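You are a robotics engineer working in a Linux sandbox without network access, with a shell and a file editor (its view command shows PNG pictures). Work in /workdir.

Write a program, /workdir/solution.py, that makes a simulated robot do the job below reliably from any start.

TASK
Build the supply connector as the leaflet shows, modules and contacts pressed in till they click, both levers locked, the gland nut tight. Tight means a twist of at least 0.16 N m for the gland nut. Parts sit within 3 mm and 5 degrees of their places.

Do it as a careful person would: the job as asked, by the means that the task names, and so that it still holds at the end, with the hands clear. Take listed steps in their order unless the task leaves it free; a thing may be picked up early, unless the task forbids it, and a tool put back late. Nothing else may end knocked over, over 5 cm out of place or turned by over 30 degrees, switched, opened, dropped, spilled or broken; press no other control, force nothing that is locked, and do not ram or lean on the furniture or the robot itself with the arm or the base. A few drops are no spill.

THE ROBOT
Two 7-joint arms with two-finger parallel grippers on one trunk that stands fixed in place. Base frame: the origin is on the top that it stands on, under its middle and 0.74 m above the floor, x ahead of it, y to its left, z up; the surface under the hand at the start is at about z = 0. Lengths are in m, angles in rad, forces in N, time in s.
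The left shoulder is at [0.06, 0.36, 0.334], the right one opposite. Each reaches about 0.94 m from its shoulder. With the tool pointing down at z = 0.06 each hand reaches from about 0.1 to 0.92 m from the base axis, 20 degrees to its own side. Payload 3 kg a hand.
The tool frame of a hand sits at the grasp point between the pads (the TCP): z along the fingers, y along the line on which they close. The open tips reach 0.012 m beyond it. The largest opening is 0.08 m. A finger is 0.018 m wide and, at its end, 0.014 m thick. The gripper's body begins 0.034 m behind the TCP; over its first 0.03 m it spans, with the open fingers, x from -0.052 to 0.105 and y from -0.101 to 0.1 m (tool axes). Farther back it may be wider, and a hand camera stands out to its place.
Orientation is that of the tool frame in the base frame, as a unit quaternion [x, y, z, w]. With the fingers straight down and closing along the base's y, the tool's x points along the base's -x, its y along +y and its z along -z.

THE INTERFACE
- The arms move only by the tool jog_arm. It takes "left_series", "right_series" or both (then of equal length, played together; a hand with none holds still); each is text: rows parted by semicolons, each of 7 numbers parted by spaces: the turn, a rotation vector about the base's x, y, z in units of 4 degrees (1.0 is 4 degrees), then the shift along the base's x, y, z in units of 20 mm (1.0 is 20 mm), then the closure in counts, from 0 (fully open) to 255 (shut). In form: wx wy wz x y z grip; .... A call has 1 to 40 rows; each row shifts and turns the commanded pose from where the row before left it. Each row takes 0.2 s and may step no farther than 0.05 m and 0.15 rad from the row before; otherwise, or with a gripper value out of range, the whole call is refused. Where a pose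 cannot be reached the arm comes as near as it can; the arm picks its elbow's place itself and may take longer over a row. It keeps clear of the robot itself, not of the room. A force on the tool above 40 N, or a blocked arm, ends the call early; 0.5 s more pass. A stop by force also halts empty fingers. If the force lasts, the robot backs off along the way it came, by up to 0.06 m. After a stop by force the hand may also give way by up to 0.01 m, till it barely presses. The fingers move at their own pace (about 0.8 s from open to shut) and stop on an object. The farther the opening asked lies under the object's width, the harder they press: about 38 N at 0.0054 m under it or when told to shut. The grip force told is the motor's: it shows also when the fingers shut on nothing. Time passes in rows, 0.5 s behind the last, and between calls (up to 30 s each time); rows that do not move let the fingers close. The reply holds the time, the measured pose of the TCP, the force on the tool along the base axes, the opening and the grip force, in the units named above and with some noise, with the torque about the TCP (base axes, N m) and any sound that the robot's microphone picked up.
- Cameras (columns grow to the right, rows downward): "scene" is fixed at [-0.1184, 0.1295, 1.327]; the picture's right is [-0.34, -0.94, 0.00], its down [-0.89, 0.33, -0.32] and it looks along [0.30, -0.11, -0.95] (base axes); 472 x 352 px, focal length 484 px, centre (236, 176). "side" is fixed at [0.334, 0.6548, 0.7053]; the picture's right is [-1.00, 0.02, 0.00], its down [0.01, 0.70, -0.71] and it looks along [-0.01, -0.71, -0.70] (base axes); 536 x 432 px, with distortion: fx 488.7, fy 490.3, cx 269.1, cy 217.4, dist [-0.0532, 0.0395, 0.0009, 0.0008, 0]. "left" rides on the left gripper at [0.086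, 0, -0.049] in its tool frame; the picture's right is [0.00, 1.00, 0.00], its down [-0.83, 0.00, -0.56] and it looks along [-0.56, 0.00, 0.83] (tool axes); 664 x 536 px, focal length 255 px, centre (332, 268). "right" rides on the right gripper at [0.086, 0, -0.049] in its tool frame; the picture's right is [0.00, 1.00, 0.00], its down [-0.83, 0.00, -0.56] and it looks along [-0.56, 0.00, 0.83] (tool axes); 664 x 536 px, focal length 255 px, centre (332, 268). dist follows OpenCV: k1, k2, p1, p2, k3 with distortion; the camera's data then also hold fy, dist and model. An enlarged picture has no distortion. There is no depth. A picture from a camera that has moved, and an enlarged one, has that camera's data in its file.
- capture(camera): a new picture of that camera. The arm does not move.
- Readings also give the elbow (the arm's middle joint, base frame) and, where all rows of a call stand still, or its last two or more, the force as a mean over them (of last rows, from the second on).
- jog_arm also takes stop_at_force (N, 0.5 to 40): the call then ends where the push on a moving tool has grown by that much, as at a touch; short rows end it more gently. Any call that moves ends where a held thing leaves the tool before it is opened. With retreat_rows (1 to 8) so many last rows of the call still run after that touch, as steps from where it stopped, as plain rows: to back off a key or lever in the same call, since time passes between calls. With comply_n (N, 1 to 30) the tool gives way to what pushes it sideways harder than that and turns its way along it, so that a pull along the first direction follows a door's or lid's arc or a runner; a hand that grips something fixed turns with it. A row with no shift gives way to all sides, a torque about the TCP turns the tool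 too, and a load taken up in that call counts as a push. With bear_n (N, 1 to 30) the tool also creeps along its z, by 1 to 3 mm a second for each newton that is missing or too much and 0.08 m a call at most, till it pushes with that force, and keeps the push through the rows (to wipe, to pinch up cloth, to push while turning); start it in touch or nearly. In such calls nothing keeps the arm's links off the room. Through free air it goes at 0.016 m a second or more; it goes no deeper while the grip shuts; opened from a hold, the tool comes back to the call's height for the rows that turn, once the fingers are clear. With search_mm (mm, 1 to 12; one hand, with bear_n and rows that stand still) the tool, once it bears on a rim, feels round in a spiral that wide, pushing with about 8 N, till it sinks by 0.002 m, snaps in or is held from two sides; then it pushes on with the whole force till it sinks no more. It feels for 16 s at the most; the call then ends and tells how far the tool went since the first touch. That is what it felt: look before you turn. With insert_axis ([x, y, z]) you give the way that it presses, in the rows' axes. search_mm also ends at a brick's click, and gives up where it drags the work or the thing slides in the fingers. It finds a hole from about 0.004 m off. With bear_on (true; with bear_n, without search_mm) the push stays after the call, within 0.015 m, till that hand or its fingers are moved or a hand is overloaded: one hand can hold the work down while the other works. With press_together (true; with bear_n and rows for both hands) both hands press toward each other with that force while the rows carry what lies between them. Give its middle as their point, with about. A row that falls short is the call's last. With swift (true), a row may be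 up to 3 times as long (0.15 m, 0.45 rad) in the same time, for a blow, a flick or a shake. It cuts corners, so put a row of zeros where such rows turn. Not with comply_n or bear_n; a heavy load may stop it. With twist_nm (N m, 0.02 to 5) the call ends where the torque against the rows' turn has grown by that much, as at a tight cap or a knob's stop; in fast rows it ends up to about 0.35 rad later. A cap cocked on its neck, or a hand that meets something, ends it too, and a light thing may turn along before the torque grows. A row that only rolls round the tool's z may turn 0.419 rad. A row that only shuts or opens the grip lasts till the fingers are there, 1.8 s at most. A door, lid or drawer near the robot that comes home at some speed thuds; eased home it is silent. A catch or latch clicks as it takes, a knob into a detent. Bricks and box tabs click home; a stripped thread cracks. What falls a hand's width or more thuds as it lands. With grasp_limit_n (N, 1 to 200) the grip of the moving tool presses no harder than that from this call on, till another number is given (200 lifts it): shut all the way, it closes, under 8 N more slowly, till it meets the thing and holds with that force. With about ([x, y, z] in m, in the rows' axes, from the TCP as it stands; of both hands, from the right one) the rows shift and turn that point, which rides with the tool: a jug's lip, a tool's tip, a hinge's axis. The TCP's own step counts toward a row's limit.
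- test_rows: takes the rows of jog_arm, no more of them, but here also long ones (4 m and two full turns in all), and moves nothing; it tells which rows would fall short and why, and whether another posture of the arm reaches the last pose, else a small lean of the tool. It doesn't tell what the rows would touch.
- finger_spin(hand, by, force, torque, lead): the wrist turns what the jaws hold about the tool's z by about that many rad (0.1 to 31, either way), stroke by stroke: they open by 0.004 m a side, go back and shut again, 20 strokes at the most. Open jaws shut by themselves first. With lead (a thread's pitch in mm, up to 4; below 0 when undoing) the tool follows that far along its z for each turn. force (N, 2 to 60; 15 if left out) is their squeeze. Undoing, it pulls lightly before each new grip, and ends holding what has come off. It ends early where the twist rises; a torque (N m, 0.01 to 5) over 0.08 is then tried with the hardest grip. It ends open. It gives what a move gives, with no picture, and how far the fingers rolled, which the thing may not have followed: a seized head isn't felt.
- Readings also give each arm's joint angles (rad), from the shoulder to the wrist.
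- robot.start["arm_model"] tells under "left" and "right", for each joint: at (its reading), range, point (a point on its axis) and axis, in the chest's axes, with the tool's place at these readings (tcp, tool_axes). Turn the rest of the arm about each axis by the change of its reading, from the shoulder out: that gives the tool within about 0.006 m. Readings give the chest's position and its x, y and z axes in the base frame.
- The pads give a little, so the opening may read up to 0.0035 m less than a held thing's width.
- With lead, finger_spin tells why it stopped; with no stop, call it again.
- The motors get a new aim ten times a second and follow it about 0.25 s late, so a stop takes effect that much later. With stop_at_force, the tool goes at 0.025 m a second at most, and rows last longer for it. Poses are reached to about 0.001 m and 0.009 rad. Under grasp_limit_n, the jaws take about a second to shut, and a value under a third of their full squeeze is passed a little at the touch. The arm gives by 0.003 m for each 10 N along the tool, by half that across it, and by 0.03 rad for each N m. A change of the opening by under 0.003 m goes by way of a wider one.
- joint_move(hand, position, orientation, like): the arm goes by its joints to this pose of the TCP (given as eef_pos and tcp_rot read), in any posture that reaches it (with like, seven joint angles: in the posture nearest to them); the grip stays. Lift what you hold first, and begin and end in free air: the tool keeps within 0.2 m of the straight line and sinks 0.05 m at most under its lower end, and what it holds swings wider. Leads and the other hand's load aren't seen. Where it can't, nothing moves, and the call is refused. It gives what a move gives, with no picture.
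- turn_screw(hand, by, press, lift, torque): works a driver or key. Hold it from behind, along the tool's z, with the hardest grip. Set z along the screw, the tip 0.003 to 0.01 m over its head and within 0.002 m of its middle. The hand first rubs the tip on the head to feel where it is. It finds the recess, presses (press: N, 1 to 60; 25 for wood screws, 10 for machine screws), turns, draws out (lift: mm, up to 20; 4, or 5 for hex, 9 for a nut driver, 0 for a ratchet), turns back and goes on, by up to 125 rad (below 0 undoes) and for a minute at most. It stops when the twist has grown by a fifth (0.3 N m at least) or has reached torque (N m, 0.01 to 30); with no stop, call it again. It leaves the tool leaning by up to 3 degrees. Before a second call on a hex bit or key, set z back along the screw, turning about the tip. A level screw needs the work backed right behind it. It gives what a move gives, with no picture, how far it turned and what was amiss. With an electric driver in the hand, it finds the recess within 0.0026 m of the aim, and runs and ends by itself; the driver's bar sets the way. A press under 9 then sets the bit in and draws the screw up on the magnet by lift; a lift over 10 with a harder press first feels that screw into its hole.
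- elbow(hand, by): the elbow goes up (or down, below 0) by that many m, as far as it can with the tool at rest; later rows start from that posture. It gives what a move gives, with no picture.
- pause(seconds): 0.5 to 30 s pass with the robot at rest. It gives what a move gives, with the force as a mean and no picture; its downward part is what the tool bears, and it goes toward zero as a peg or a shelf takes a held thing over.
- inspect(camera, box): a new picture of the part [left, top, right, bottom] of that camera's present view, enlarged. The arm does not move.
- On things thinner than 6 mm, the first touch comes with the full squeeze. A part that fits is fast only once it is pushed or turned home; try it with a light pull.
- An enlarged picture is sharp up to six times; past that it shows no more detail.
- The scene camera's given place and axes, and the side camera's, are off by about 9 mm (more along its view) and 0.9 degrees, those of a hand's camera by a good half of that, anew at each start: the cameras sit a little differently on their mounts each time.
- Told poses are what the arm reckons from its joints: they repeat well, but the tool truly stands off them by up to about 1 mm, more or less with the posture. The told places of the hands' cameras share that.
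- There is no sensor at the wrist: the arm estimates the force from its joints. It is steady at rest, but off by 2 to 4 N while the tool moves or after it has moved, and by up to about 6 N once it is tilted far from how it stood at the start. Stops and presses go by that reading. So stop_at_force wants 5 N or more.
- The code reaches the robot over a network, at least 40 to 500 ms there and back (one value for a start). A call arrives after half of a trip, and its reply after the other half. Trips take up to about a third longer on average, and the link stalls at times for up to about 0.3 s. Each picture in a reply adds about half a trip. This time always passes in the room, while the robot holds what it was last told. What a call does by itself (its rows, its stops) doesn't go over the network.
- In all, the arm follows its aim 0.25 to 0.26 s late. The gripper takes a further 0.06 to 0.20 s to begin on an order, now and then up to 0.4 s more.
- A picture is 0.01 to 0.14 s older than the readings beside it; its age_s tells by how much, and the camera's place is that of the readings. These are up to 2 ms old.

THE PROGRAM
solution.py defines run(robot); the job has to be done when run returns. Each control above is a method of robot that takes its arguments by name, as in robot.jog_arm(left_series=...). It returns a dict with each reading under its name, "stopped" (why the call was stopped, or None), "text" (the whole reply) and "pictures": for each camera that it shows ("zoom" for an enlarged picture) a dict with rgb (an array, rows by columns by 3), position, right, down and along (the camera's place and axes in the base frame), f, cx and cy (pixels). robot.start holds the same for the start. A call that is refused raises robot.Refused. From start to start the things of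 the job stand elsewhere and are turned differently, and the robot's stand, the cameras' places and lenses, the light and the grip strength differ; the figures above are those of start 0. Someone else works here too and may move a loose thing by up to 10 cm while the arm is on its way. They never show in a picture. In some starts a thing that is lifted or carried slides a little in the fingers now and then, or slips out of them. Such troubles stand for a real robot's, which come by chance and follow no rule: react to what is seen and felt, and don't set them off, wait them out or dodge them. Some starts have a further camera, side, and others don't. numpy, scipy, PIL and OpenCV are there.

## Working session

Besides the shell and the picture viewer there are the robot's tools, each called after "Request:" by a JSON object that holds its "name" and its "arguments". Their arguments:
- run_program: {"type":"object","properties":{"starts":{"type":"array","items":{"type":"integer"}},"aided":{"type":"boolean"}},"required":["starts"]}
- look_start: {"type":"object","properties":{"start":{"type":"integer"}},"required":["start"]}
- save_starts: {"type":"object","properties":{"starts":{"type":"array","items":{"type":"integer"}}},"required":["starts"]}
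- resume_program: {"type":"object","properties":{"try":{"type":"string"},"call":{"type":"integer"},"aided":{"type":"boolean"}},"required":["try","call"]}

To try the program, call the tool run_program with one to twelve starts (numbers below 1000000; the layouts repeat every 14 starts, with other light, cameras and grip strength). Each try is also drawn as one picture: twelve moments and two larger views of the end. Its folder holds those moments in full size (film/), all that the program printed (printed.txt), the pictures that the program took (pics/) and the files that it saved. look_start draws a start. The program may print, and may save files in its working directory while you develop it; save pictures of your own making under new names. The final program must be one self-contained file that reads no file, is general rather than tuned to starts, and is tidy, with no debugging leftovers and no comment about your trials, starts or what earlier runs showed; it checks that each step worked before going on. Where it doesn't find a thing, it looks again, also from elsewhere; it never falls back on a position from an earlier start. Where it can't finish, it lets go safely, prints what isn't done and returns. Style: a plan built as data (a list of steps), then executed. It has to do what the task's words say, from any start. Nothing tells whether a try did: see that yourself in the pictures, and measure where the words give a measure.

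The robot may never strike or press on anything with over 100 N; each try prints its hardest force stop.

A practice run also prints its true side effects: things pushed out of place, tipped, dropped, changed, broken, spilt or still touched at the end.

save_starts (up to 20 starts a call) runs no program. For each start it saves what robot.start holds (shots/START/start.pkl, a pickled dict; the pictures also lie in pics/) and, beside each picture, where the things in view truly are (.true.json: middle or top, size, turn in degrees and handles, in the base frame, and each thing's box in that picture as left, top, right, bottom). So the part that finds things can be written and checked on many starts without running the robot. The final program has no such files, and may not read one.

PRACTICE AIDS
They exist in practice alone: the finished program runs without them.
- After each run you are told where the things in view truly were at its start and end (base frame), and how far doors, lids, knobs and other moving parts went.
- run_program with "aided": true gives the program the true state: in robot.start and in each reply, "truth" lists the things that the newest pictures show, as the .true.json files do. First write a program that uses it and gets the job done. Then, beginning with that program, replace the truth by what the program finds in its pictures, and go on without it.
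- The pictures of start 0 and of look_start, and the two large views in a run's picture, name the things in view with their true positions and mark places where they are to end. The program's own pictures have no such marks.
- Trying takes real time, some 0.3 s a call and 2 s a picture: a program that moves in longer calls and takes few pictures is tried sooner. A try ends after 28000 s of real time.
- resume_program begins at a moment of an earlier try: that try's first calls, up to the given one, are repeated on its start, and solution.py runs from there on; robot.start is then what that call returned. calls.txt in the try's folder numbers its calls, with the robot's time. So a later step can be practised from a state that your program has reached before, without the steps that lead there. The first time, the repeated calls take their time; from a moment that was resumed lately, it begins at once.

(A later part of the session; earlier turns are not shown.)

```bash
cd /workdir && ls -la src w | head -80 && wc -l src/*.py && cat src/a_head.py src/b_kin.py
```

```text
src:
total 96
drwxr-xr-x 2 agent agent  4096 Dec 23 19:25 .
drwxr-xr-x 8 agent agent  4096 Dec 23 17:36 ..
-rw-r--r-- 1 agent agent  5978 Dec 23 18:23 a_head.py
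-rw-r--r-- 1 agent agent  6612 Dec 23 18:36 b_kin.py
-rw-r--r-- 1 agent agent  8081 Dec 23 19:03 c_parts.py
-rw-r--r-- 1 agent agent 10611 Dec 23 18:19 d_sight.py
-rw-r--r-- 1 agent agent  5994 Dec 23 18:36 e_paths.py
-rw-r--r-- 1 agent agent 10948 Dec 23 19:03 f_cell.py
-rw-r--r-- 1 agent agent  8758 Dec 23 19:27 g_find.py
-rw-r--r-- 1 agent agent  1324 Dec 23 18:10 g_survey.py
-rw-r--r-- 1 agent agent  4729 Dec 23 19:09 h_grasps.py
-rw-r--r-- 1 agent agent  5915 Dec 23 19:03 i_skills.py

w:
total 18540
drwxr-xr-x 2 agent agent    4096 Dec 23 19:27 .
drwxr-xr-x 8 agent agent    4096 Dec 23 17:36 ..
-rw-r--r-- 1 agent agent    2534 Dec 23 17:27 ba.py
-rwxr-xr-x 1 agent agent     334 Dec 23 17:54 build.sh
-rw-r--r-- 1 agent agent    3108 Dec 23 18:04 dbg.py
-rw-r--r-- 1 agent agent    4871 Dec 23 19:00 dev.py
-rw-r--r-- 1 agent agent    2087 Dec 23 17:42 e1.py
-rw-r--r-- 1 agent agent   10244 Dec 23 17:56 e2.py
-rw-r--r-- 1 agent agent     623 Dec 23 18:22 e3.py
-rw-r--r-- 1 agent agent    1686 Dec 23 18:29 e4.py
-rw-r--r-- 1 agent agent     497 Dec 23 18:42 e5.py
-rw-r--r-- 1 agent agent     573 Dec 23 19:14 e6.py
-rw-r--r-- 1 agent agent     309 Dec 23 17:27 he0.pkl
-rw-r--r-- 1 agent agent    1156 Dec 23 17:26 k0.py
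-rw-r--r-- 1 agent agent   42661 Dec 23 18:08 layouts.pkl
-rw-r--r-- 1 agent agent   68950 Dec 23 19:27 lib.py
-rw-r--r-- 1 agent agent    2751 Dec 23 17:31 lib0.py
-rw-r--r-- 1 agent agent 3422582 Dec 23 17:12 m0.png
-rw-r--r-- 1 agent agent 1588177 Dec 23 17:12 m12.png
-rw-r--r-- 1 agent agent 3430872 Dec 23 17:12 m4.png
-rw-r--r-- 1 agent agent 3403386 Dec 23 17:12 m8.png
-rw-r--r-- 1 agent agent    2032 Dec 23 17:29 meas.py
-rw-r--r-- 1 agent agent    1256 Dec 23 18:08 mklay.py
-rw-r--r-- 1 agent agent    2089 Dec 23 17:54 mock.py
-rw-r--r-- 1 agent agent     703 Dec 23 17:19 mont.py
-rw-r--r-- 1 agent agent    4761 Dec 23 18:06 mounts.pkl
-rw-r--r-- 1 agent agent    2442 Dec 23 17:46 pfit.py
-rw-r--r-- 1 agent agent 4224281 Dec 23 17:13 st.png
-rw-r--r-- 1 agent agent     604 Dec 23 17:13 stitch.py
-rw-r--r-- 1 agent agent     885 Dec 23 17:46 t1.py
-rw-r--r-- 1 agent agent     408 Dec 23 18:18 t10.py
-rw-r--r-- 1 agent agent     926 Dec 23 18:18 t11.py
-rw-r--r-- 1 agent agent     269 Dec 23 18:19 t12.py
-rw-r--r-- 1 agent agent     750 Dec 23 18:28 t13.py
-rw-r--r-- 1 agent agent    1361 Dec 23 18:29 t14.py
-rw-r--r-- 1 agent agent    1063 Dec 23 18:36 t15.py
-rw-r--r-- 1 agent agent     888 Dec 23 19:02 t16.py
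-rw-r--r-- 1 agent agent    1349 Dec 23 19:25 t17.py
-rw-r--r-- 1 agent agent    1728 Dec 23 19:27 t18.py
-rw-r--r-- 1 agent agent    1852 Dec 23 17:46 t2.py
-rw-r--r-- 1 agent agent    1153 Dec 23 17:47 t3.py
-rw-r--r-- 1 agent agent    1041 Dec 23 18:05 t4.py
-rw-r--r-- 1 agent agent     617 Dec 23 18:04 t5.py
-rw-r--r-- 1 agent agent     262 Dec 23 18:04 t6.py
-rw-r--r-- 1 agent agent    1487 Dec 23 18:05 t7.py
-rw-r--r-- 1 agent agent     325 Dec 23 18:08 t8.py
-rw-r--r-- 1 agent agent     426 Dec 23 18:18 t9.py
-rw-r--r-- 1 agent agent     311 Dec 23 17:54 tail.py
-rw-r--r-- 1 agent agent    1681 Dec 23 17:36 truth.py
-rw-r--r-- 1 agent agent 2603223 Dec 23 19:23 v.png
  150 src/a_head.py
  137 src/b_kin.py
  156 src/c_parts.py
  207 src/d_sight.py
  124 src/e_paths.py
  248 src/f_cell.py
  145 src/g_find.py
   25 src/g_survey.py
   97 src/h_grasps.py
  130 src/i_skills.py
 1419 total
"""Builds the supply connector shown on the leaflet with a two-armed robot.

The hand cameras are calibrated on the housing, the bench is surveyed, and the
plan (PLAN, at the end) is carried out step by step. Every part is found by
fitting its shape to the edges in the pictures, is looked at again in the
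fingers before it is fitted, and is checked in its place afterwards.
Lengths are in m, angles in rad, unless a name or a comment says otherwise.
"""
from dataclasses import dataclass, field
from itertools import product

import cv2
import numpy as np
from scipy import ndimage
from scipy.optimize import least_squares
from scipy.spatial.transform import Rotation

MM = 1e-3
DEG = np.pi / 180
X, Y, Z = np.eye(3)
HANDS = ("left", "right")


class Trouble(Exception):
    """A try did not work; the step may be tried again."""


# ---------------------------------------------------------------- geometry

def rot(axis, angle):
    """Rotation matrices about a unit axis, for one angle or an array of them."""
    cross = np.cross(np.eye(3), axis)
    angle = np.asarray(angle, float)[..., None, None]
    return np.eye(3) + np.sin(angle) * cross + (1 - np.cos(angle)) * (cross @ cross)


def turn(vector):
    return Rotation.from_rotvec(vector).as_matrix()


def turn_of(matrix):
    return Rotation.from_matrix(matrix).as_rotvec()


def unit(vector):
    return vector / np.maximum(np.linalg.norm(vector, axis=-1, keepdims=True), 1e-12)


def angle_between(a, b):
    return float(np.arccos(np.clip(unit(a) @ unit(b), -1, 1)))


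@dataclass
class Pose:
    p: np.ndarray = field(default_factory=lambda: np.zeros(3))
    R: np.ndarray = field(default_factory=lambda: np.eye(3))

    def __post_init__(self):
        self.p = np.array(self.p, float)

    def __mul__(self, other):
        return Pose(self.p + self.R @ other.p, self.R @ other.R)

    def __call__(self, points):
        return np.asarray(points) @ self.R.T + self.p

    def inv(self):
        return Pose(-self.R.T @ self.p, self.R.T)

    def shifted(self, shift):
        return Pose(self.p + shift, self.R)

    def turned(self, vector, about):
        return Pose(about + turn(vector) @ (self.p - about), turn(vector) @ self.R)

    def gap(self, other):
        """Distance and angle to another pose."""
        return np.linalg.norm(self.p - other.p), np.linalg.norm(turn_of(self.R @ other.R.T))


def pointing_down(yaw, lean=0.0, roll=0.0):
    """Tool axes with the fingers down; lean is about the closing line, roll across it."""
    return rot(Z, yaw) @ rot(Y, np.pi + lean) @ rot(X, roll)


class Solids:
    """Boxes and upright cylinders, each with a pose and half sizes."""

    def __init__(self, items=()):
        self.items = list(items)
        self.p = np.array([pose.p for pose, _, _ in self.items]).reshape(-1, 3)
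        self.R = np.array([pose.R for pose, _, _ in self.items]).reshape(-1, 3, 3)
        self.half = np.array([half for _, half, _ in self.items]).reshape(-1, 3)
        self.round = np.array([is_round for _, _, is_round in self.items], bool)

    def __add__(self, other):
        return Solids(self.items + other.items)

    def placed(self, pose):
        return Solids((pose * own, half, is_round) for own, half, is_round in self.items)

    def distance(self, points, horizon=np.inf):
        """Signed distance of each point to the nearest solid, exact up to the horizon."""
        flat = points.reshape(-1, 3)
        nearest = np.full(len(flat), horizon)
        reach = np.abs(self.R * self.half[:, None]).sum(2) + horizon
        for p, R, half, is_round, extent in zip(self.p, self.R, self.half, self.round, reach):
            near = np.flatnonzero(np.abs(flat[:, 2] - p[2]) < extent[2])
            near = near[(np.abs(flat[near, :2] - p[:2]) < extent[:2]).all(1)]
            if not len(near):
                continue
            local = (flat[near] - p) @ R
            excess = np.abs(local) - half
            if is_round:
                excess = np.c_[np.hypot(local[:, 0], local[:, 1]) - half[0], excess[:, 2]]
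            gap = np.linalg.norm(np.maximum(excess, 0), axis=1) + np.minimum(excess.max(1), 0)
            nearest[near] = np.minimum(nearest[near], gap)
        return nearest.reshape(points.shape[:-1])

    def hide(self, points, eye, shrink=0.3 * MM):
        """Whether a solid lies between each point and the eye."""
        half = self.half[:, None] - shrink
        start = (eye - self.p)[:, None] @ self.R
        ray = (points - eye) @ self.R + 1e-12
        one, other = (-half - start) / ray, (half - start) / ray
        enter, leave = np.minimum(one, other).max(2), np.maximum(one, other).min(2)
        if self.round.any():
            k = self.round
            a, b = (ray[k, :, :2] ** 2).sum(2), (ray[k, :, :2] * start[k, :, :2]).sum(2)
            root = np.sqrt(np.maximum(b * b - a * ((start[k, :, :2] ** 2).sum(2) - half[k, :, 0] ** 2), 0))
            enter[k], leave[k] = np.maximum(enter[k], (-b - root) / a), np.minimum(leave[k], (-b + root) / a)
        return ((enter < leave) & (enter < 1) & (leave > 0)).any(0)

    def near_line(self, a, b, width):
        """The solids that may come within a width of the line from a to b."""
        along = np.clip((self.p - a) @ (b - a) / max((b - a) @ (b - a), 1e-12), 0, 1)
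        gap = np.linalg.norm(a + along[:, None] * (b - a) - self.p, axis=1) - np.linalg.norm(self.half, axis=1)
        return Solids(item for item, is_near in zip(self.items, gap < width) if is_near)


def block(x, y, z):
    """A box from its extents in mm; a single number stands for plus and minus that."""
    low, high = np.array([e if np.ndim(e) else (-e, e) for e in (x, y, z)], float).T * MM
    return Solids([(Pose((low + high) / 2), (high - low) / 2, False)])


def post(radius, z, at=(0, 0)):
    """An upright cylinder, in mm."""
    centre = np.array([*at, (z[0] + z[1]) / 2]) * MM
    return Solids([(Pose(centre), np.array([radius, radius, (z[1] - z[0]) / 2]) * MM, True)])


# -------------------------------------------------------------------- arms

JOINT_LOW = np.array([-2.862, -1.728, -2.862, 0.105, -2.862, -0.576, -3.648])
JOINT_HIGH = np.array([2.862, 1.728, 2.862, 3.037, 2.862, 3.124, 2.077])
SHOULDER = np.array([0.06, -0.36, 0.334])
UPPER_ARM = np.array([0.0825, 0, 0.316])
FOREARM = np.array([-0.0825, 0, 0.384])
WRIST = np.array([-0.088, 0, 0.2068])
MIRROR = {"right": np.array([1.0, 1, 1]), "left": np.array([1.0, -1, 1])}
CAMERA = Pose([0.08585, 0, -0.04947], rot(Y, -34.21 * DEG) @ rot(Z, 90 * DEG))


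def beads(a, b, radius, count):
    """Spheres (x, y, z, radius) along a line given in mm."""
    return np.c_[np.linspace(a, b, count), np.full(count, radius)] * MM


LINK_SPHERES = [
    np.r_[beads((0, 0, -190), (0, -35, -75), 57, 3), beads((0, -70, 0), (0, -40, 0), 60, 2)],
    np.r_[beads((0, 70, 0), (0, 40, 0), 60, 2), beads((0, 35, 75), (0, 0, 160), 57, 3)],
    np.r_[beads((0, 0, -110), (0, 0, -70), 57, 2), beads((42, 35, -35), (82, 55, 0), 57, 2)],
    np.r_[beads((0, -55, 0), (-42, -35, 40), 57, 2), beads((-82, 0, 80), (-82, 0, 120), 57, 2)],
    np.r_[beads((0, 0, -230), (0, 15, -205), 56, 2), beads((0, 62, -170), (0, 92, -60), 36, 5),
          beads((0, 80, 0), (0, 50, 0), 52, 2)],
    np.r_[beads((0, 0, 0), (-45, 0, 0), 50, 2), beads((-88, 0, -45), (-88, 0, 25), 48, 3)],
    np.r_[beads((0, 0, -140), (0, 0, -140), 50, 1), beads((0, -72, -115), (0, 72, -115), 33, 4),
          beads((0, -72, -65), (0, 72, -65), 35, 4), beads((-38, 0, -58), (92, 0, -62), 22, 4),
          beads((0, -45, -8), (0, 45, -8), 22, 4)],
]
LINK_OF = np.concatenate([np.full(len(spheres), link) for link, spheres in enumerate(LINK_SPHERES)])
LINK_RADII = np.concatenate(LINK_SPHERES)[:, 3]
HAND_SPHERES = np.concatenate([
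    beads((0, 0, -150), (0, 0, -125), 46, 2), beads((0, -78, -122), (0, 78, -122), 24, 6),
    beads((0, -80, -80), (0, 80, -80), 25, 8), beads((0, -30, -80), (0, 30, -80), 32, 3),
    *[beads((x, -91, -46), (x, 91, -46), 12, 14) for x in (-9, 9)],
    *[beads((-43, y, -68), (-43, y, -51), 11, 2) for y in (-9, 9)],
    beads((35, 0, -86), (70, 0, -72), 9, 3), beads((92, -4, -62), (92, 4, -62), 18, 2)])
FINGER_SPHERES = np.concatenate([
    *[beads((x, y, -2), (x, y, 9), 3.6, 4) for x in (-5.6, 0, 5.6) for y in (3.5, 11)],
    *[beads((x, 13, -8), (x, 20, -21), 5, 4) for x in (-5, 5)], beads((0, 16, -27), (0, 16, -27), 11, 1)])


def link_frames(hand, q):
    """Origins and axes of the six links and the tool for joint angles q (..., 7)."""
    axes, R = [], np.eye(3)
    for joint, axis in enumerate((Z, Y, Z, Y, Z, Y, Z)):
        R = R @ rot(axis, q[..., joint])
        axes.append(R)
    shoulder = np.broadcast_to(SHOULDER, q.shape[:-1] + (3,))
    elbow = shoulder + axes[2] @ UPPER_ARM
    wrist = elbow + axes[3] @ FOREARM
    origins = [shoulder, shoulder, shoulder + axes[2][..., 2] * UPPER_ARM[2], elbow, wrist, wrist,
               wrist + axes[5] @ WRIST]
    return [(p * MIRROR[hand], R * MIRROR[hand][:, None]) for p, R in zip(origins, axes)]


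def tool_frames(hand, q):
    p, R = link_frames(hand, q)[-1]
    return p, R * MIRROR[hand]


def postures(hand, tool, count=90, last_joint=None):
    """Joint angles that put the tool at a pose, for a spread of angles of the last joint."""
    mirror = MIRROR[hand]
    q7 = np.linspace(JOINT_LOW[6], JOINT_HIGH[6], count) if last_joint is None else last_joint
    R6 = (tool.R * np.outer(mirror, mirror)) @ rot(Z, -q7)
    back = np.einsum("nji,nj->ni", R6, SHOULDER - tool.p * mirror + R6 @ WRIST)
    upper, fore = np.linalg.norm(UPPER_ARM), np.linalg.norm(FOREARM)
    cos_elbow = ((back ** 2).sum(1) - upper ** 2 - fore ** 2) / (2 * upper * fore)
    q4 = np.arccos(np.clip(cos_elbow, -1, 1)) + np.arctan2(*UPPER_ARM[::2]) - np.arctan2(*FOREARM[::2])
    seen = -(rot(Y, -q4) @ UPPER_ARM + FOREARM)
    sin_q5 = -back[:, 1] / seen[:, 0]
    valid = (np.abs(cos_elbow) < 1) & (np.abs(sin_q5) < 1)
    near = np.arcsin(np.clip(sin_q5, -1, 1))
    found = []
    for q5 in (near, np.copysign(np.pi, near) - near):
        q6 = np.arctan2(seen[:, 0] * np.cos(q5), seen[:, 2]) - np.arctan2(back[:, 0], back[:, 2])
        q6 = (q6 + 1) % (2 * np.pi) - 1
        R3 = R6 @ rot(Y, -q6) @ rot(Z, -q5) @ rot(Y, -q4)
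        for sign in (1, -1):
            q1 = np.arctan2(sign * R3[:, 1, 2], sign * R3[:, 0, 2])
            q2 = sign * np.arccos(np.clip(R3[:, 2, 2], -1, 1))
            q3 = np.arctan2(sign * R3[:, 2, 1], -sign * R3[:, 2, 0])
            found.append(np.c_[q1, q2, q3, q4, q5, q6, q7][valid])
    q = np.concatenate(found)
    return q[joint_room(q) > 0]


def joint_room(q):
    return np.minimum(q - JOINT_LOW, JOINT_HIGH - q).min(-1)


def follow(hand, q, tool):
    """Moves postures q (n, 7) as little as possible to a nearby tool pose; also tells which got there."""
    q = q.copy()
    twist = MIRROR[hand].prod()
    for _ in range(6):
        frames = link_frames(hand, q)
        p, R = frames[-1][0], frames[-1][1] * MIRROR[hand]
        error = np.c_[tool.p - p, 0.5 * np.cross(R.transpose(0, 2, 1), tool.R.T).sum(1)]
        axes = np.stack([R_[..., k] for (_, R_), k in zip(frames, (2, 1, 2, 1, 2, 1, 2))], 1) * twist
        levers = p[:, None] - np.stack([origin for origin, _ in frames], 1)
        jacobian = np.concatenate([np.cross(axes, levers), axes], 2)
        normal = jacobian.transpose(0, 2, 1) @ jacobian + 1e-4 * np.eye(6)
        q += np.clip((jacobian @ np.linalg.solve(normal, error[..., None]))[..., 0], -0.3, 0.3)
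    return q, (np.linalg.norm(error[:, :3], axis=1) < MM) & (np.linalg.norm(error[:, 3:], axis=1) < 0.01)


def finger_spheres(opening):
    one = FINGER_SPHERES + [0, opening / 2, 0, 0]
    return np.r_[one, one * [1, -1, 1, 1]]


def carried(spheres, p, R):
    """Centres of spheres that ride on frames p (..., 3), R (..., 3, 3)."""
    return p[..., None, :] + spheres[:, :3] @ np.swapaxes(R, -1, -2)


def arm_spheres(frames):
    """Centres (..., n, 3) of the spheres round an arm's links and, roughly, its hand."""
    return np.concatenate([carried(spheres, p, R) for spheres, (p, R) in zip(LINK_SPHERES, frames)], -2)


def arm_feet():
    feet = Solids()
    for side in (360, -360):
        feet += post(70, (0, 60), (60, side)) + post(60, (0, 145), (60, side))
        feet += block((-95, 40), (side - 95, side + 95), (0, 20))
        feet += block((-85, 30), (side - 65, side + 65), (0, 85))
    return feet


FEET = arm_feet()
STAND = (post(48, (0, 90)) + block((-110, 69), 26, (84, 108))
         + Solids([(Pose([-0.085, 0, 0.51], rot(Y, -0.19)), np.array([0.016, 0.016, 0.42]), True)]))
```

```bash
cd /workdir && cat src/c_parts.py src/d_sight.py
```

```text
# ------------------------------------------------------------------- parts
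# Every part has its origin in the middle of its foot and the housing's axes
# when it is fitted: x across the housing, y along it towards the red key.

def outline(x, y, z):
    """The four level edges of a rectangle, in mm."""
    (x0, x1), (y0, y1) = (e if np.ndim(e) else (-e, e) for e in (x, y))
    corners = np.array([[x0, y0, z], [x1, y0, z], [x1, y1, z], [x0, y1, z]])
    return np.stack([corners, np.roll(corners, -1, 0)], 1) * MM


def uprights(lower, upper):
    return np.stack([lower[:, 0], upper[:, 0]], 1)


def cuboid(x, y, z):
    lower, upper = outline(x, y, z[0]), outline(x, y, z[1])
    return np.r_[lower, upper, uprights(lower, upper)]


def polygon(radius, z, sides=24, at=(0, 0), phase=0.0):
    angles = phase + np.arange(sides) * 2 * np.pi / sides
    corners = np.c_[at[0] + radius * np.cos(angles), at[1] + radius * np.sin(angles), np.full(sides, z)]
    return np.stack([corners, np.roll(corners, -1, 0)], 1) * MM


def walls(outer, inner, z):
    """Four boxes that enclose an opening; outer and inner are half sizes in mm."""
    boxes = Solids()
    for sign in (-1, 1):
        boxes += block(sorted((sign * inner[0], sign * outer[0])), outer[1], z)
        boxes += block(outer[0], sorted((sign * inner[1], sign * outer[1])), z)
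    return boxes


@dataclass
class Shape:
    solids: Solids
    edges: np.ndarray
    barrels: tuple = ()     # (radius, z0, z1) in mm of round walls, whose outline depends on the view
    symmetry: int = 2       # how many turns about z leave it the same; 0 for round

    def __post_init__(self):
        corners = self.edges.reshape(-1, 3)
        self.middle = (corners.min(0) + corners.max(0)) / 2
        self.radius = np.linalg.norm(corners - self.middle, axis=1).max()
        points = np.concatenate([np.linspace(a, b, int(np.linalg.norm(b - a) / 0.015) + 2) for a, b in self.edges])
        self.skin = points[np.unique(np.round(points / (8 * MM)), axis=0, return_index=True)[1]]

    def narrowed(self, share):
        scale = np.array([share, 1, 1])
        solids = Solids((Pose(pose.p * scale), half * scale, False) for pose, half, _ in self.solids.items)
        return Shape(solids, self.edges * scale)

    def lines(self, eye):
        """The edges and the outlines of the round walls as seen from a point, in the part's own axes."""
        lines = [self.edges]
        for radius, *heights in self.barrels:
            spread = np.arccos(min(1, radius * MM / max(np.hypot(*eye[:2]), MM)))
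            for angle in np.arctan2(eye[1], eye[0]) + np.array([-spread, spread]):
                lines.append(np.array([[[radius * np.cos(angle), radius * np.sin(angle), z] for z in heights]]) * MM)
        return np.concatenate(lines)


MODULES = ("beige module", "blue module", "black module", "green module", "orange module", "white module")
POCKET_PITCH = 20.6 * MM
HOLE_OFFSET = 7.5 * MM


def module_shape(columns=0, rows=0, bore=0.0):
    edges = [cuboid(15, 9, (0.7, 35.4)), outline(14.4, 8.4, 36)]
    for column, row in product(range(columns), range(rows)):
        edges.append(polygon(bore, 36.1, 8, (26.6 * ((column + 0.5) / columns - 0.5), 14.6 * ((row + 0.5) / rows - 0.5))))
    return Shape(block(15, 9, (0, 35.4)) + block(14.4, 8.4, (0, 36)), np.concatenate(edges))


def frame_shape():
    solids = walls((19.3, 64.8), (15.3, 60.8), (0, 16.5)) + block(19.3, 64.8, (0, 3))
    solids += walls((19.3, 64.8), (16.8, 62.3), (0, 18)) + block((-19.3, 0), (64, 72.8), (0, 18))
    edges = [cuboid(19.3, 64.8, (0, 18)), outline(16.7, 62.3, 18), cuboid((-19.3, -0.2), (64.8, 72.8), (0, 18))]
    for y in np.arange(-2, 3) * POCKET_PITCH / MM:
        solids += block(19.3, (y - 1, y + 1), (0, 16.4))
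        edges.append(outline(15.3, (y - 1, y + 1), 16.2)[::2])
    return Shape(solids, np.concatenate(edges), symmetry=1)


def housing_shape():
    solids = block(58.8, 133.8, (0, 10)) + block(60, 135, (0, 8)) + block(29, 82.6, (0, 34))
    solids += block(27, 80.6, (0, 36)) + block(22, 75, (36, 40)) + walls((23, 76.6), (20, 73.6), (36, 47.6))
    solids += block((1, 20), (65.6, 73.6), (36, 47.6)) + block(20, (-73.6, -65.6), (36, 47.6))
    edges = [outline(58.8, 133.8, 10), outline(60, 135, 0.5), outline(29, 82.6, 10), outline(29, 82.6, 34),
             outline(27, 80.6, 36), outline(23, 76.6, 47.4), outline(20, (-65.6, 73.6), 47.4),
             outline((1, 20), (65.6, 73.6), 47.5)]
    edges += [outline((-51.2, -42.4), (y - 8.7, y + 8.7), 10.1) for y in (np.arange(6) - 2.5) * 20.6]
    edges += [polygon(4.3, 10.7, 8, (x, y)) for x in (-48, 48) for y in (-120.3, 120.3)]
    return Shape(solids, np.concatenate(edges), symmetry=1)


def nut_shape():
    lower, upper = polygon(19.63, 0, 6, phase=30 * DEG), polygon(19.63, 14, 6, phase=30 * DEG)
    solids = post(16.4, (0, 22)) + post(14.5, (0, 25)) + post(11, (0, 26))
    for sixth in range(3):
        solids += block(17, 9.8, (0, 14)).placed(Pose(R=rot(Z, sixth * 60 * DEG)))
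    edges = np.r_[lower, upper, uprights(lower, upper), polygon(15.2, 24.5), polygon(6, 26, 16)]
    return Shape(solids, edges, ((16.6, 14, 21),), 6)


def hood_shape():
    solids = block(27.7, 81.2, (0, 62.6)) + block(25.2, 78.7, (0, 66)) + post(13.9, (66, 80))
    solids += block(35, (57, 63), (13, 19)) + block(35, (-63, -57), (13, 19))
    edges = np.r_[cuboid(27.7, 81.2, (0, 62.8)), outline(24.7, 78.2, 66), polygon(13.9, 80), polygon(11, 80)]
    return Shape(solids, edges, ((13.9, 67, 79),))


def lever_solids(side, angle):
    """One locking lever, raised from its open position by an angle; side is +1 at the key's end."""
    roller = post(7, (-30, 30)).placed(Pose([0, 58 * MM, 3 * MM], rot(Y, 90 * DEG)))
    solids = roller
    for x in ((29, 33.5), (-33.5, -29)):
        solids += block(x, (-6, 60), 7)
        solids += block(x, (0, 38), 4.5).placed(Pose([0, 52 * MM, 4 * MM], rot(X, 134 * DEG)))
    return solids.placed(Pose(R=rot(Z, (1 - side) * 90 * DEG)) * Pose([0, 60 * MM, 23 * MM], rot(X, angle)))


SHAPES = {
    "housing": housing_shape(),
    "frame": frame_shape(),
    "module": module_shape(),
    "beige module": module_shape(6, 3, 0.9),
    "blue module": module_shape(3, 1, 2.5),
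    "green module": module_shape(4, 2, 1.15),
    "orange module": module_shape(3, 2, 1.55),
    "white module": module_shape(2, 1, 3.05),
    "black module": Shape(block(15, 9, (0, 36)), np.r_[cuboid(15, 9, (1, 36)), outline((2, 13), 5.5, 36),
                                                        outline((-13, -2), 5.5, 36)]),
    "contact": Shape(post(5.5, (14, 33.4)) + post(4, (0, 34)),
                     np.r_[polygon(3.65, 34, 12), polygon(5.5, 33.1, 16), polygon(5.5, 14, 16), polygon(3.8, 0.3, 12)],
                     ((5.5, 14, 33), (4, 1, 14)), 0),
    "gasket": Shape(walls((28.6, 82.1), (23.4, 76.9), (0, 6)),
                    np.r_[cuboid(28.6, 82.1, (0, 6)), outline(23.4, 76.9, 4.6), outline(23.4, 76.9, 1.4)]),
    "hood": hood_shape(),
    "plug": Shape(post(9.4, (0, 23.5)), np.r_[polygon(9.4, 1.2), polygon(9.4, 22.6), polygon(8, 24)],
                  ((9.4, 2, 22),), 0),
    "nut": nut_shape(),
    "rack": Shape(block(20, 45, (0, 5)) + block(9, (13, 31), (0, 17)) + block(9, (-31, -13), (0, 17)),
                  np.concatenate([cuboid(20, 45, (0, 4.5))] + [
                      np.r_[outline(9, (y - 9, y + 9), 17), outline(5.4, (y - 5.4, y + 5.4), 17)] for y in (-22, 22)])),
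    "rest": Shape(block(40, (47, 57), (0, 10)) + block(40, (-57, -47), (0, 10)) + block(6, 47, (0, 4)),
                  np.r_[cuboid(40, (47, 57), (0, 9.5)), cuboid(40, (-57, -47), (0, 9.5)), outline(6, 47, 4)[1::2]]),
    "tray": Shape(block(75, 115, (0, 4)) + walls((75, 115), (71, 111), (0, 12)),
                  np.r_[cuboid(75, 115, (0, 12)), outline(71, 111, 12), outline(71, 111, 4)]),
    "leaflet": Shape(block((0, 6), 210, (0, 297)).placed(Pose(R=rot(Y, 26.8 * DEG))) + block((125, 195), 210, (0, 250)),
                     Pose(R=rot(Y, 26.8 * DEG))(cuboid((0, 0), 210, (0, 297))[[1, 5, 8, 10]]), symmetry=1),
}


# ------------------------------------------------------------------- sight

class View:
    """A picture with the pose of its camera (axes: right, down, along) and what hides parts of it."""

    def __init__(self, picture, mount=None, blinds=None):
        axes = np.array([picture[key] for key in ("right", "down", "along")], float).T
        self.told = Pose(picture["position"], Rotation.from_matrix(axes).as_matrix())
        self.pose = self.told * (mount or Pose())
        self.rgb = np.ascontiguousarray(picture["rgb"])
        self.f, self.centre = picture["f"], np.array([picture["cx"], picture["cy"]]) - 0.5
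        self.size = np.array(self.rgb.shape[1::-1])
        self.blinds = blinds or Solids()
        self.levels = {}

    def project(self, points):
        local = (np.asarray(points) - self.pose.p) @ self.pose.R
        return local[..., :2] / np.maximum(local[..., 2:], 1e-3) * self.f + self.centre

    def rays(self, pixels):
        flat = (np.asarray(pixels, float) - self.centre) / self.f
        return np.concatenate([flat, np.ones_like(flat[..., :1])], -1) @ self.pose.R.T

    def holds(self, points, border=2):
        pixels = self.project(points)
        return ((pixels >= border) & (pixels < self.size - 1 - border)).all(-1)

    def pixel_size(self, point):
        return max((point - self.pose.p) @ self.pose.R[:, 2], 0.02) / self.f

    def sample(self, pixels, level=0):
        """Colours at an array of pixels, from the picture shrunk to a half so many times."""
        if level not in self.levels:
            image = cv2.GaussianBlur(self.rgb, (0, 0), 0.6)
            for _ in range(level):
                image = cv2.pyrDown(image)
            self.levels[level] = image.astype(np.float32)
        if not pixels.size:
            return np.zeros(pixels.shape[:-1] + (3,))
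        grid = (pixels.reshape(len(pixels), -1, 2) / 2 ** level).astype(np.float32)
        colours = cv2.remap(self.levels[level], grid, None, cv2.INTER_LINEAR, borderMode=cv2.BORDER_REPLICATE)
        return colours.reshape(pixels.shape[:-1] + (3,))


class Marks:
    """Short pieces of a shape's edges in one view, each with the picture's edges beside it.

    Offsets across a piece count in steps of `step` pixels. `slope` tells how far
    each piece moves when the shape shifts (three numbers) and turns about its middle (three more).
    """
    STEPS = 12
    FINEST = 0.18 * MM

    def __init__(self, view, shape, pose, others, reach):
        middle = pose(shape.middle)
        pixel = view.pixel_size(middle)
        least = max(1.0, self.FINEST / pixel)
        self.step = max(least, reach / pixel / (self.STEPS - 2))
        self.coarseness = self.step / least
        lines = pose(shape.lines(pose.inv()(view.pose.p)))
        lengths = np.linalg.norm(np.diff(view.project(lines), axis=1)[:, 0], axis=1) * (
            ((lines - view.pose.p) @ view.pose.R[:, 2]).min(1) > 0.01)
        piece = np.clip(shape.radius / pixel / 8, 4 * self.step, 12 * self.step)
        counts = np.minimum(np.ceil(lengths / piece), 60).astype(int)
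        self.line = np.repeat(np.arange(len(lines)), counts)
        share = (np.arange(counts.sum()) - (np.cumsum(counts) - counts)[self.line] + 0.5) / counts[self.line]
        span = (lines[:, 1] - lines[:, 0])[self.line]
        points = lines[self.line, 0] + span * share[:, None]
        screens = shape.solids.placed(pose) + (others + view.blinds).near_line(view.pose.p, middle, shape.radius)
        seen = view.holds(points, 3 * self.step)
        self.total = max(len(points), 1)
        seen[seen] = ~screens.hide(points[seen] + unit(view.pose.p - points[seen]) * 1.5 * MM, view.pose.p)
        self.line, self.points, span = self.line[seen], points[seen], (span / counts[self.line, None])[seen]
        self.pixels = view.project(self.points)
        along = view.project(self.points + span / 2) - view.project(self.points - span / 2)
        self.weight = np.minimum(np.linalg.norm(along, axis=1) / piece, 1)
        self.across = unit(along)[:, ::-1] * [1, -1]
        local = (self.points - view.pose.p) @ view.pose.R
        outward = np.c_[self.across, -(self.across * local[:, :2]).sum(1) / local[:, 2]]
        push = outward * view.f / self.step / local[:, 2:] @ view.pose.R.T
        self.slope = np.c_[push, np.cross(self.points - middle, push)]
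        self.strength, self.offset = self.edges_beside(view, along)

    def edges_beside(self, view, along):
        """Strength (0 to 1) and exact offset of the edge at each step across each piece."""
        offsets = np.arange(-self.STEPS - 2, self.STEPS + 3)
        grid = (self.pixels[:, None, None] + np.linspace(-0.4, 0.4, 7)[:, None, None] * along[:, None, None]
                + offsets[:, None] * self.step * self.across[:, None, None])
        colours = view.sample(grid, int(np.log2(self.step) + 0.3))
        change = (colours[:, :, 2:] - colours[:, :, :-2]) / (colours[:, :, 1:-1].mean((1, 3), keepdims=True) + 40)
        contrast = np.linalg.norm(change.mean(1), axis=2)
        doubt = np.linalg.norm(change.std(1), axis=2)[:, 1:-1] + 0.02
        before, peak, after = contrast[:, :-2], contrast[:, 1:-1], contrast[:, 2:]
        strength = (peak > before) * (peak >= after) * peak ** 2 / (peak ** 2 + (1.5 * doubt) ** 2)
        shift = 0.5 * (after - before) / np.maximum(2 * peak - before - after, 1e-6)
        return strength, offsets[2:-2] + np.clip(shift, -0.5, 0.5)


class Match:
    """The marks of several views as functions of a few common unknowns, each of the order of one."""

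    def __init__(self, marks, freedoms):
        self.slope = np.concatenate([m.slope @ freedom for m, freedom in zip(marks, freedoms)])
        self.strength, self.offset, self.weight = (
            np.concatenate([getattr(m, key) for m in marks]) for key in ("strength", "offset", "weight"))

    def nearness(self, moved, blur):
        return self.strength * np.exp(-0.5 * ((self.offset - moved[:, None]) / blur) ** 2)

    def support(self, values, blur=0.8):
        """For each mark, how well an edge of the picture lies on it (0 to 1)."""
        return self.nearness(self.slope @ values, blur).max(1)

    def search(self, count):
        """Some of many values spread over the whole range that suit the pictures best."""
        steps = np.arange(-Marks.STEPS - 1, Marks.STEPS + 1.1, 0.5)
        table = np.stack([self.nearness(np.full(len(self.weight), s), 1.0).max(1) for s in steps], 1)
        table = (table * self.weight[:, None]).astype(np.float32)
        values = np.random.default_rng(0).uniform(-1, 1, (1000 * self.slope.shape[1], self.slope.shape[1]))
        values[0] = 0
        columns = np.clip(values @ self.slope.T * 2 + len(steps) / 2, 0, len(steps) - 1).astype(int)
        scores = table[np.arange(len(table)), columns].sum(1)
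        return values[np.argsort(-scores)[:count]]

    def refine(self, values, blurs=(1.5, 1.2, 1.0, 0.8, 0.7, 0.7)):
        for blur in blurs:
            near = self.nearness(self.slope @ values, blur) ** 2
            aim = (near * self.offset).sum(1) / (near.sum(1) + 1e-12)
            weight = self.weight * near.sum(1) / (near.sum(1) + 0.05) / blur ** 2
            normal = self.slope.T @ (self.slope * weight[:, None]) + np.eye(len(values))
            values = np.linalg.solve(normal, self.slope.T @ (weight * aim))
        return values

    def best(self, count):
        """The best values that differ from each other, at most so many."""
        found = sorted(map(self.refine, self.search(4 * count)), key=lambda values: -self.support(values) @ self.weight)
        kept = []
        for values in found:
            if all(np.abs(self.slope @ (values - other)).mean() > 0.5 for other in kept):
                kept.append(values)
        return kept[:count]


def freedom(shifts=(), turns=()):
    """The ways in which a part may be off: shifts and turns as vectors, each as long as its range."""
    return np.array([[*shift, 0, 0, 0] for shift in shifts] + [[0, 0, 0, *axis] for axis in turns]).T


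def on_the_level(reach, yaw):
    return freedom([X * reach, Y * reach], [Z * yaw])


def moved(pose, shape, twist):
    return pose.turned(twist[3:], pose(shape.middle)).shifted(twist[:3])


@dataclass
class Fit:
    pose: Pose
    share: float        # of the edges that should show, how much does
    amount: float       # how many pieces of edge should show


def fit_shape(views, shape, pose, ways, others=Solids(), finest=0.0, guesses=1):
    """Moves a shape in the given ways until its edges lie on those of the pictures, from coarse to fine."""
    reach = 1.2 * np.linalg.norm(np.r_[ways[:3], ways[3:] * shape.radius], axis=0).max()
    marks = [Marks(view, shape, pose, others, reach) for view in views]
    match = Match(marks, [ways] * len(marks))
    if match.weight.sum() < 2:
        return Fit(pose, 0.0, 0.0)
    coarseness = max(m.coarseness for m in marks)
    if guesses:
        fits = [fit_shape(views, shape, moved(pose, shape, ways @ values), ways / 3, others, finest, int(coarseness > 3))
                for values in match.best(guesses)]
        return max(fits, key=lambda fit: fit.share)
    values = match.refine(np.zeros(ways.shape[1]))
    pose = moved(pose, shape, ways @ values)
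    if coarseness > 1 and reach > finest:
        return fit_shape(views, shape, pose, ways / 3, others, finest, 0)
    return Fit(pose, match.support(values) @ match.weight / match.weight.sum(), match.weight.sum())


def any_way(reach, angle):
    return freedom(np.eye(3) * reach, np.eye(3) * angle)


def fit_mount(views, poses, points):
    """How a camera sits on its hand and where a level thing stands, from where it seems to be in some views."""
    seen = [view.project(pose(points)) for view, pose in zip(views, poses)]
    spread = np.r_[4 * MM, 4 * MM, 8 * MM, [0.5 * DEG] * 3, 0.02, 0.02, 0.7 * MM, 0.1]

    def unpacked(values):
        shift, angles, place, yaw = np.split(values * spread, (3, 6, 9))
        heading = np.arctan2(*poses[0].R[1::-1, 0])
        return Pose(shift, turn(angles)), Pose(poses[0].p * [1, 1, 0] + place, rot(Z, heading + yaw[0]))

    def errors(values):
        mount, pose = unpacked(values)
        for view in views:
            view.pose = view.told * mount
        return np.concatenate([values] + [(view.project(pose(points)) - pixels).ravel()
                                          * view.pixel_size(pose.p) / (0.3 * MM) for view, pixels in zip(views, seen)])

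    values = least_squares(errors, np.zeros(len(spread))).x
    return *unpacked(values), np.abs(errors(values)[len(spread):]).max() * 0.3 * MM
```

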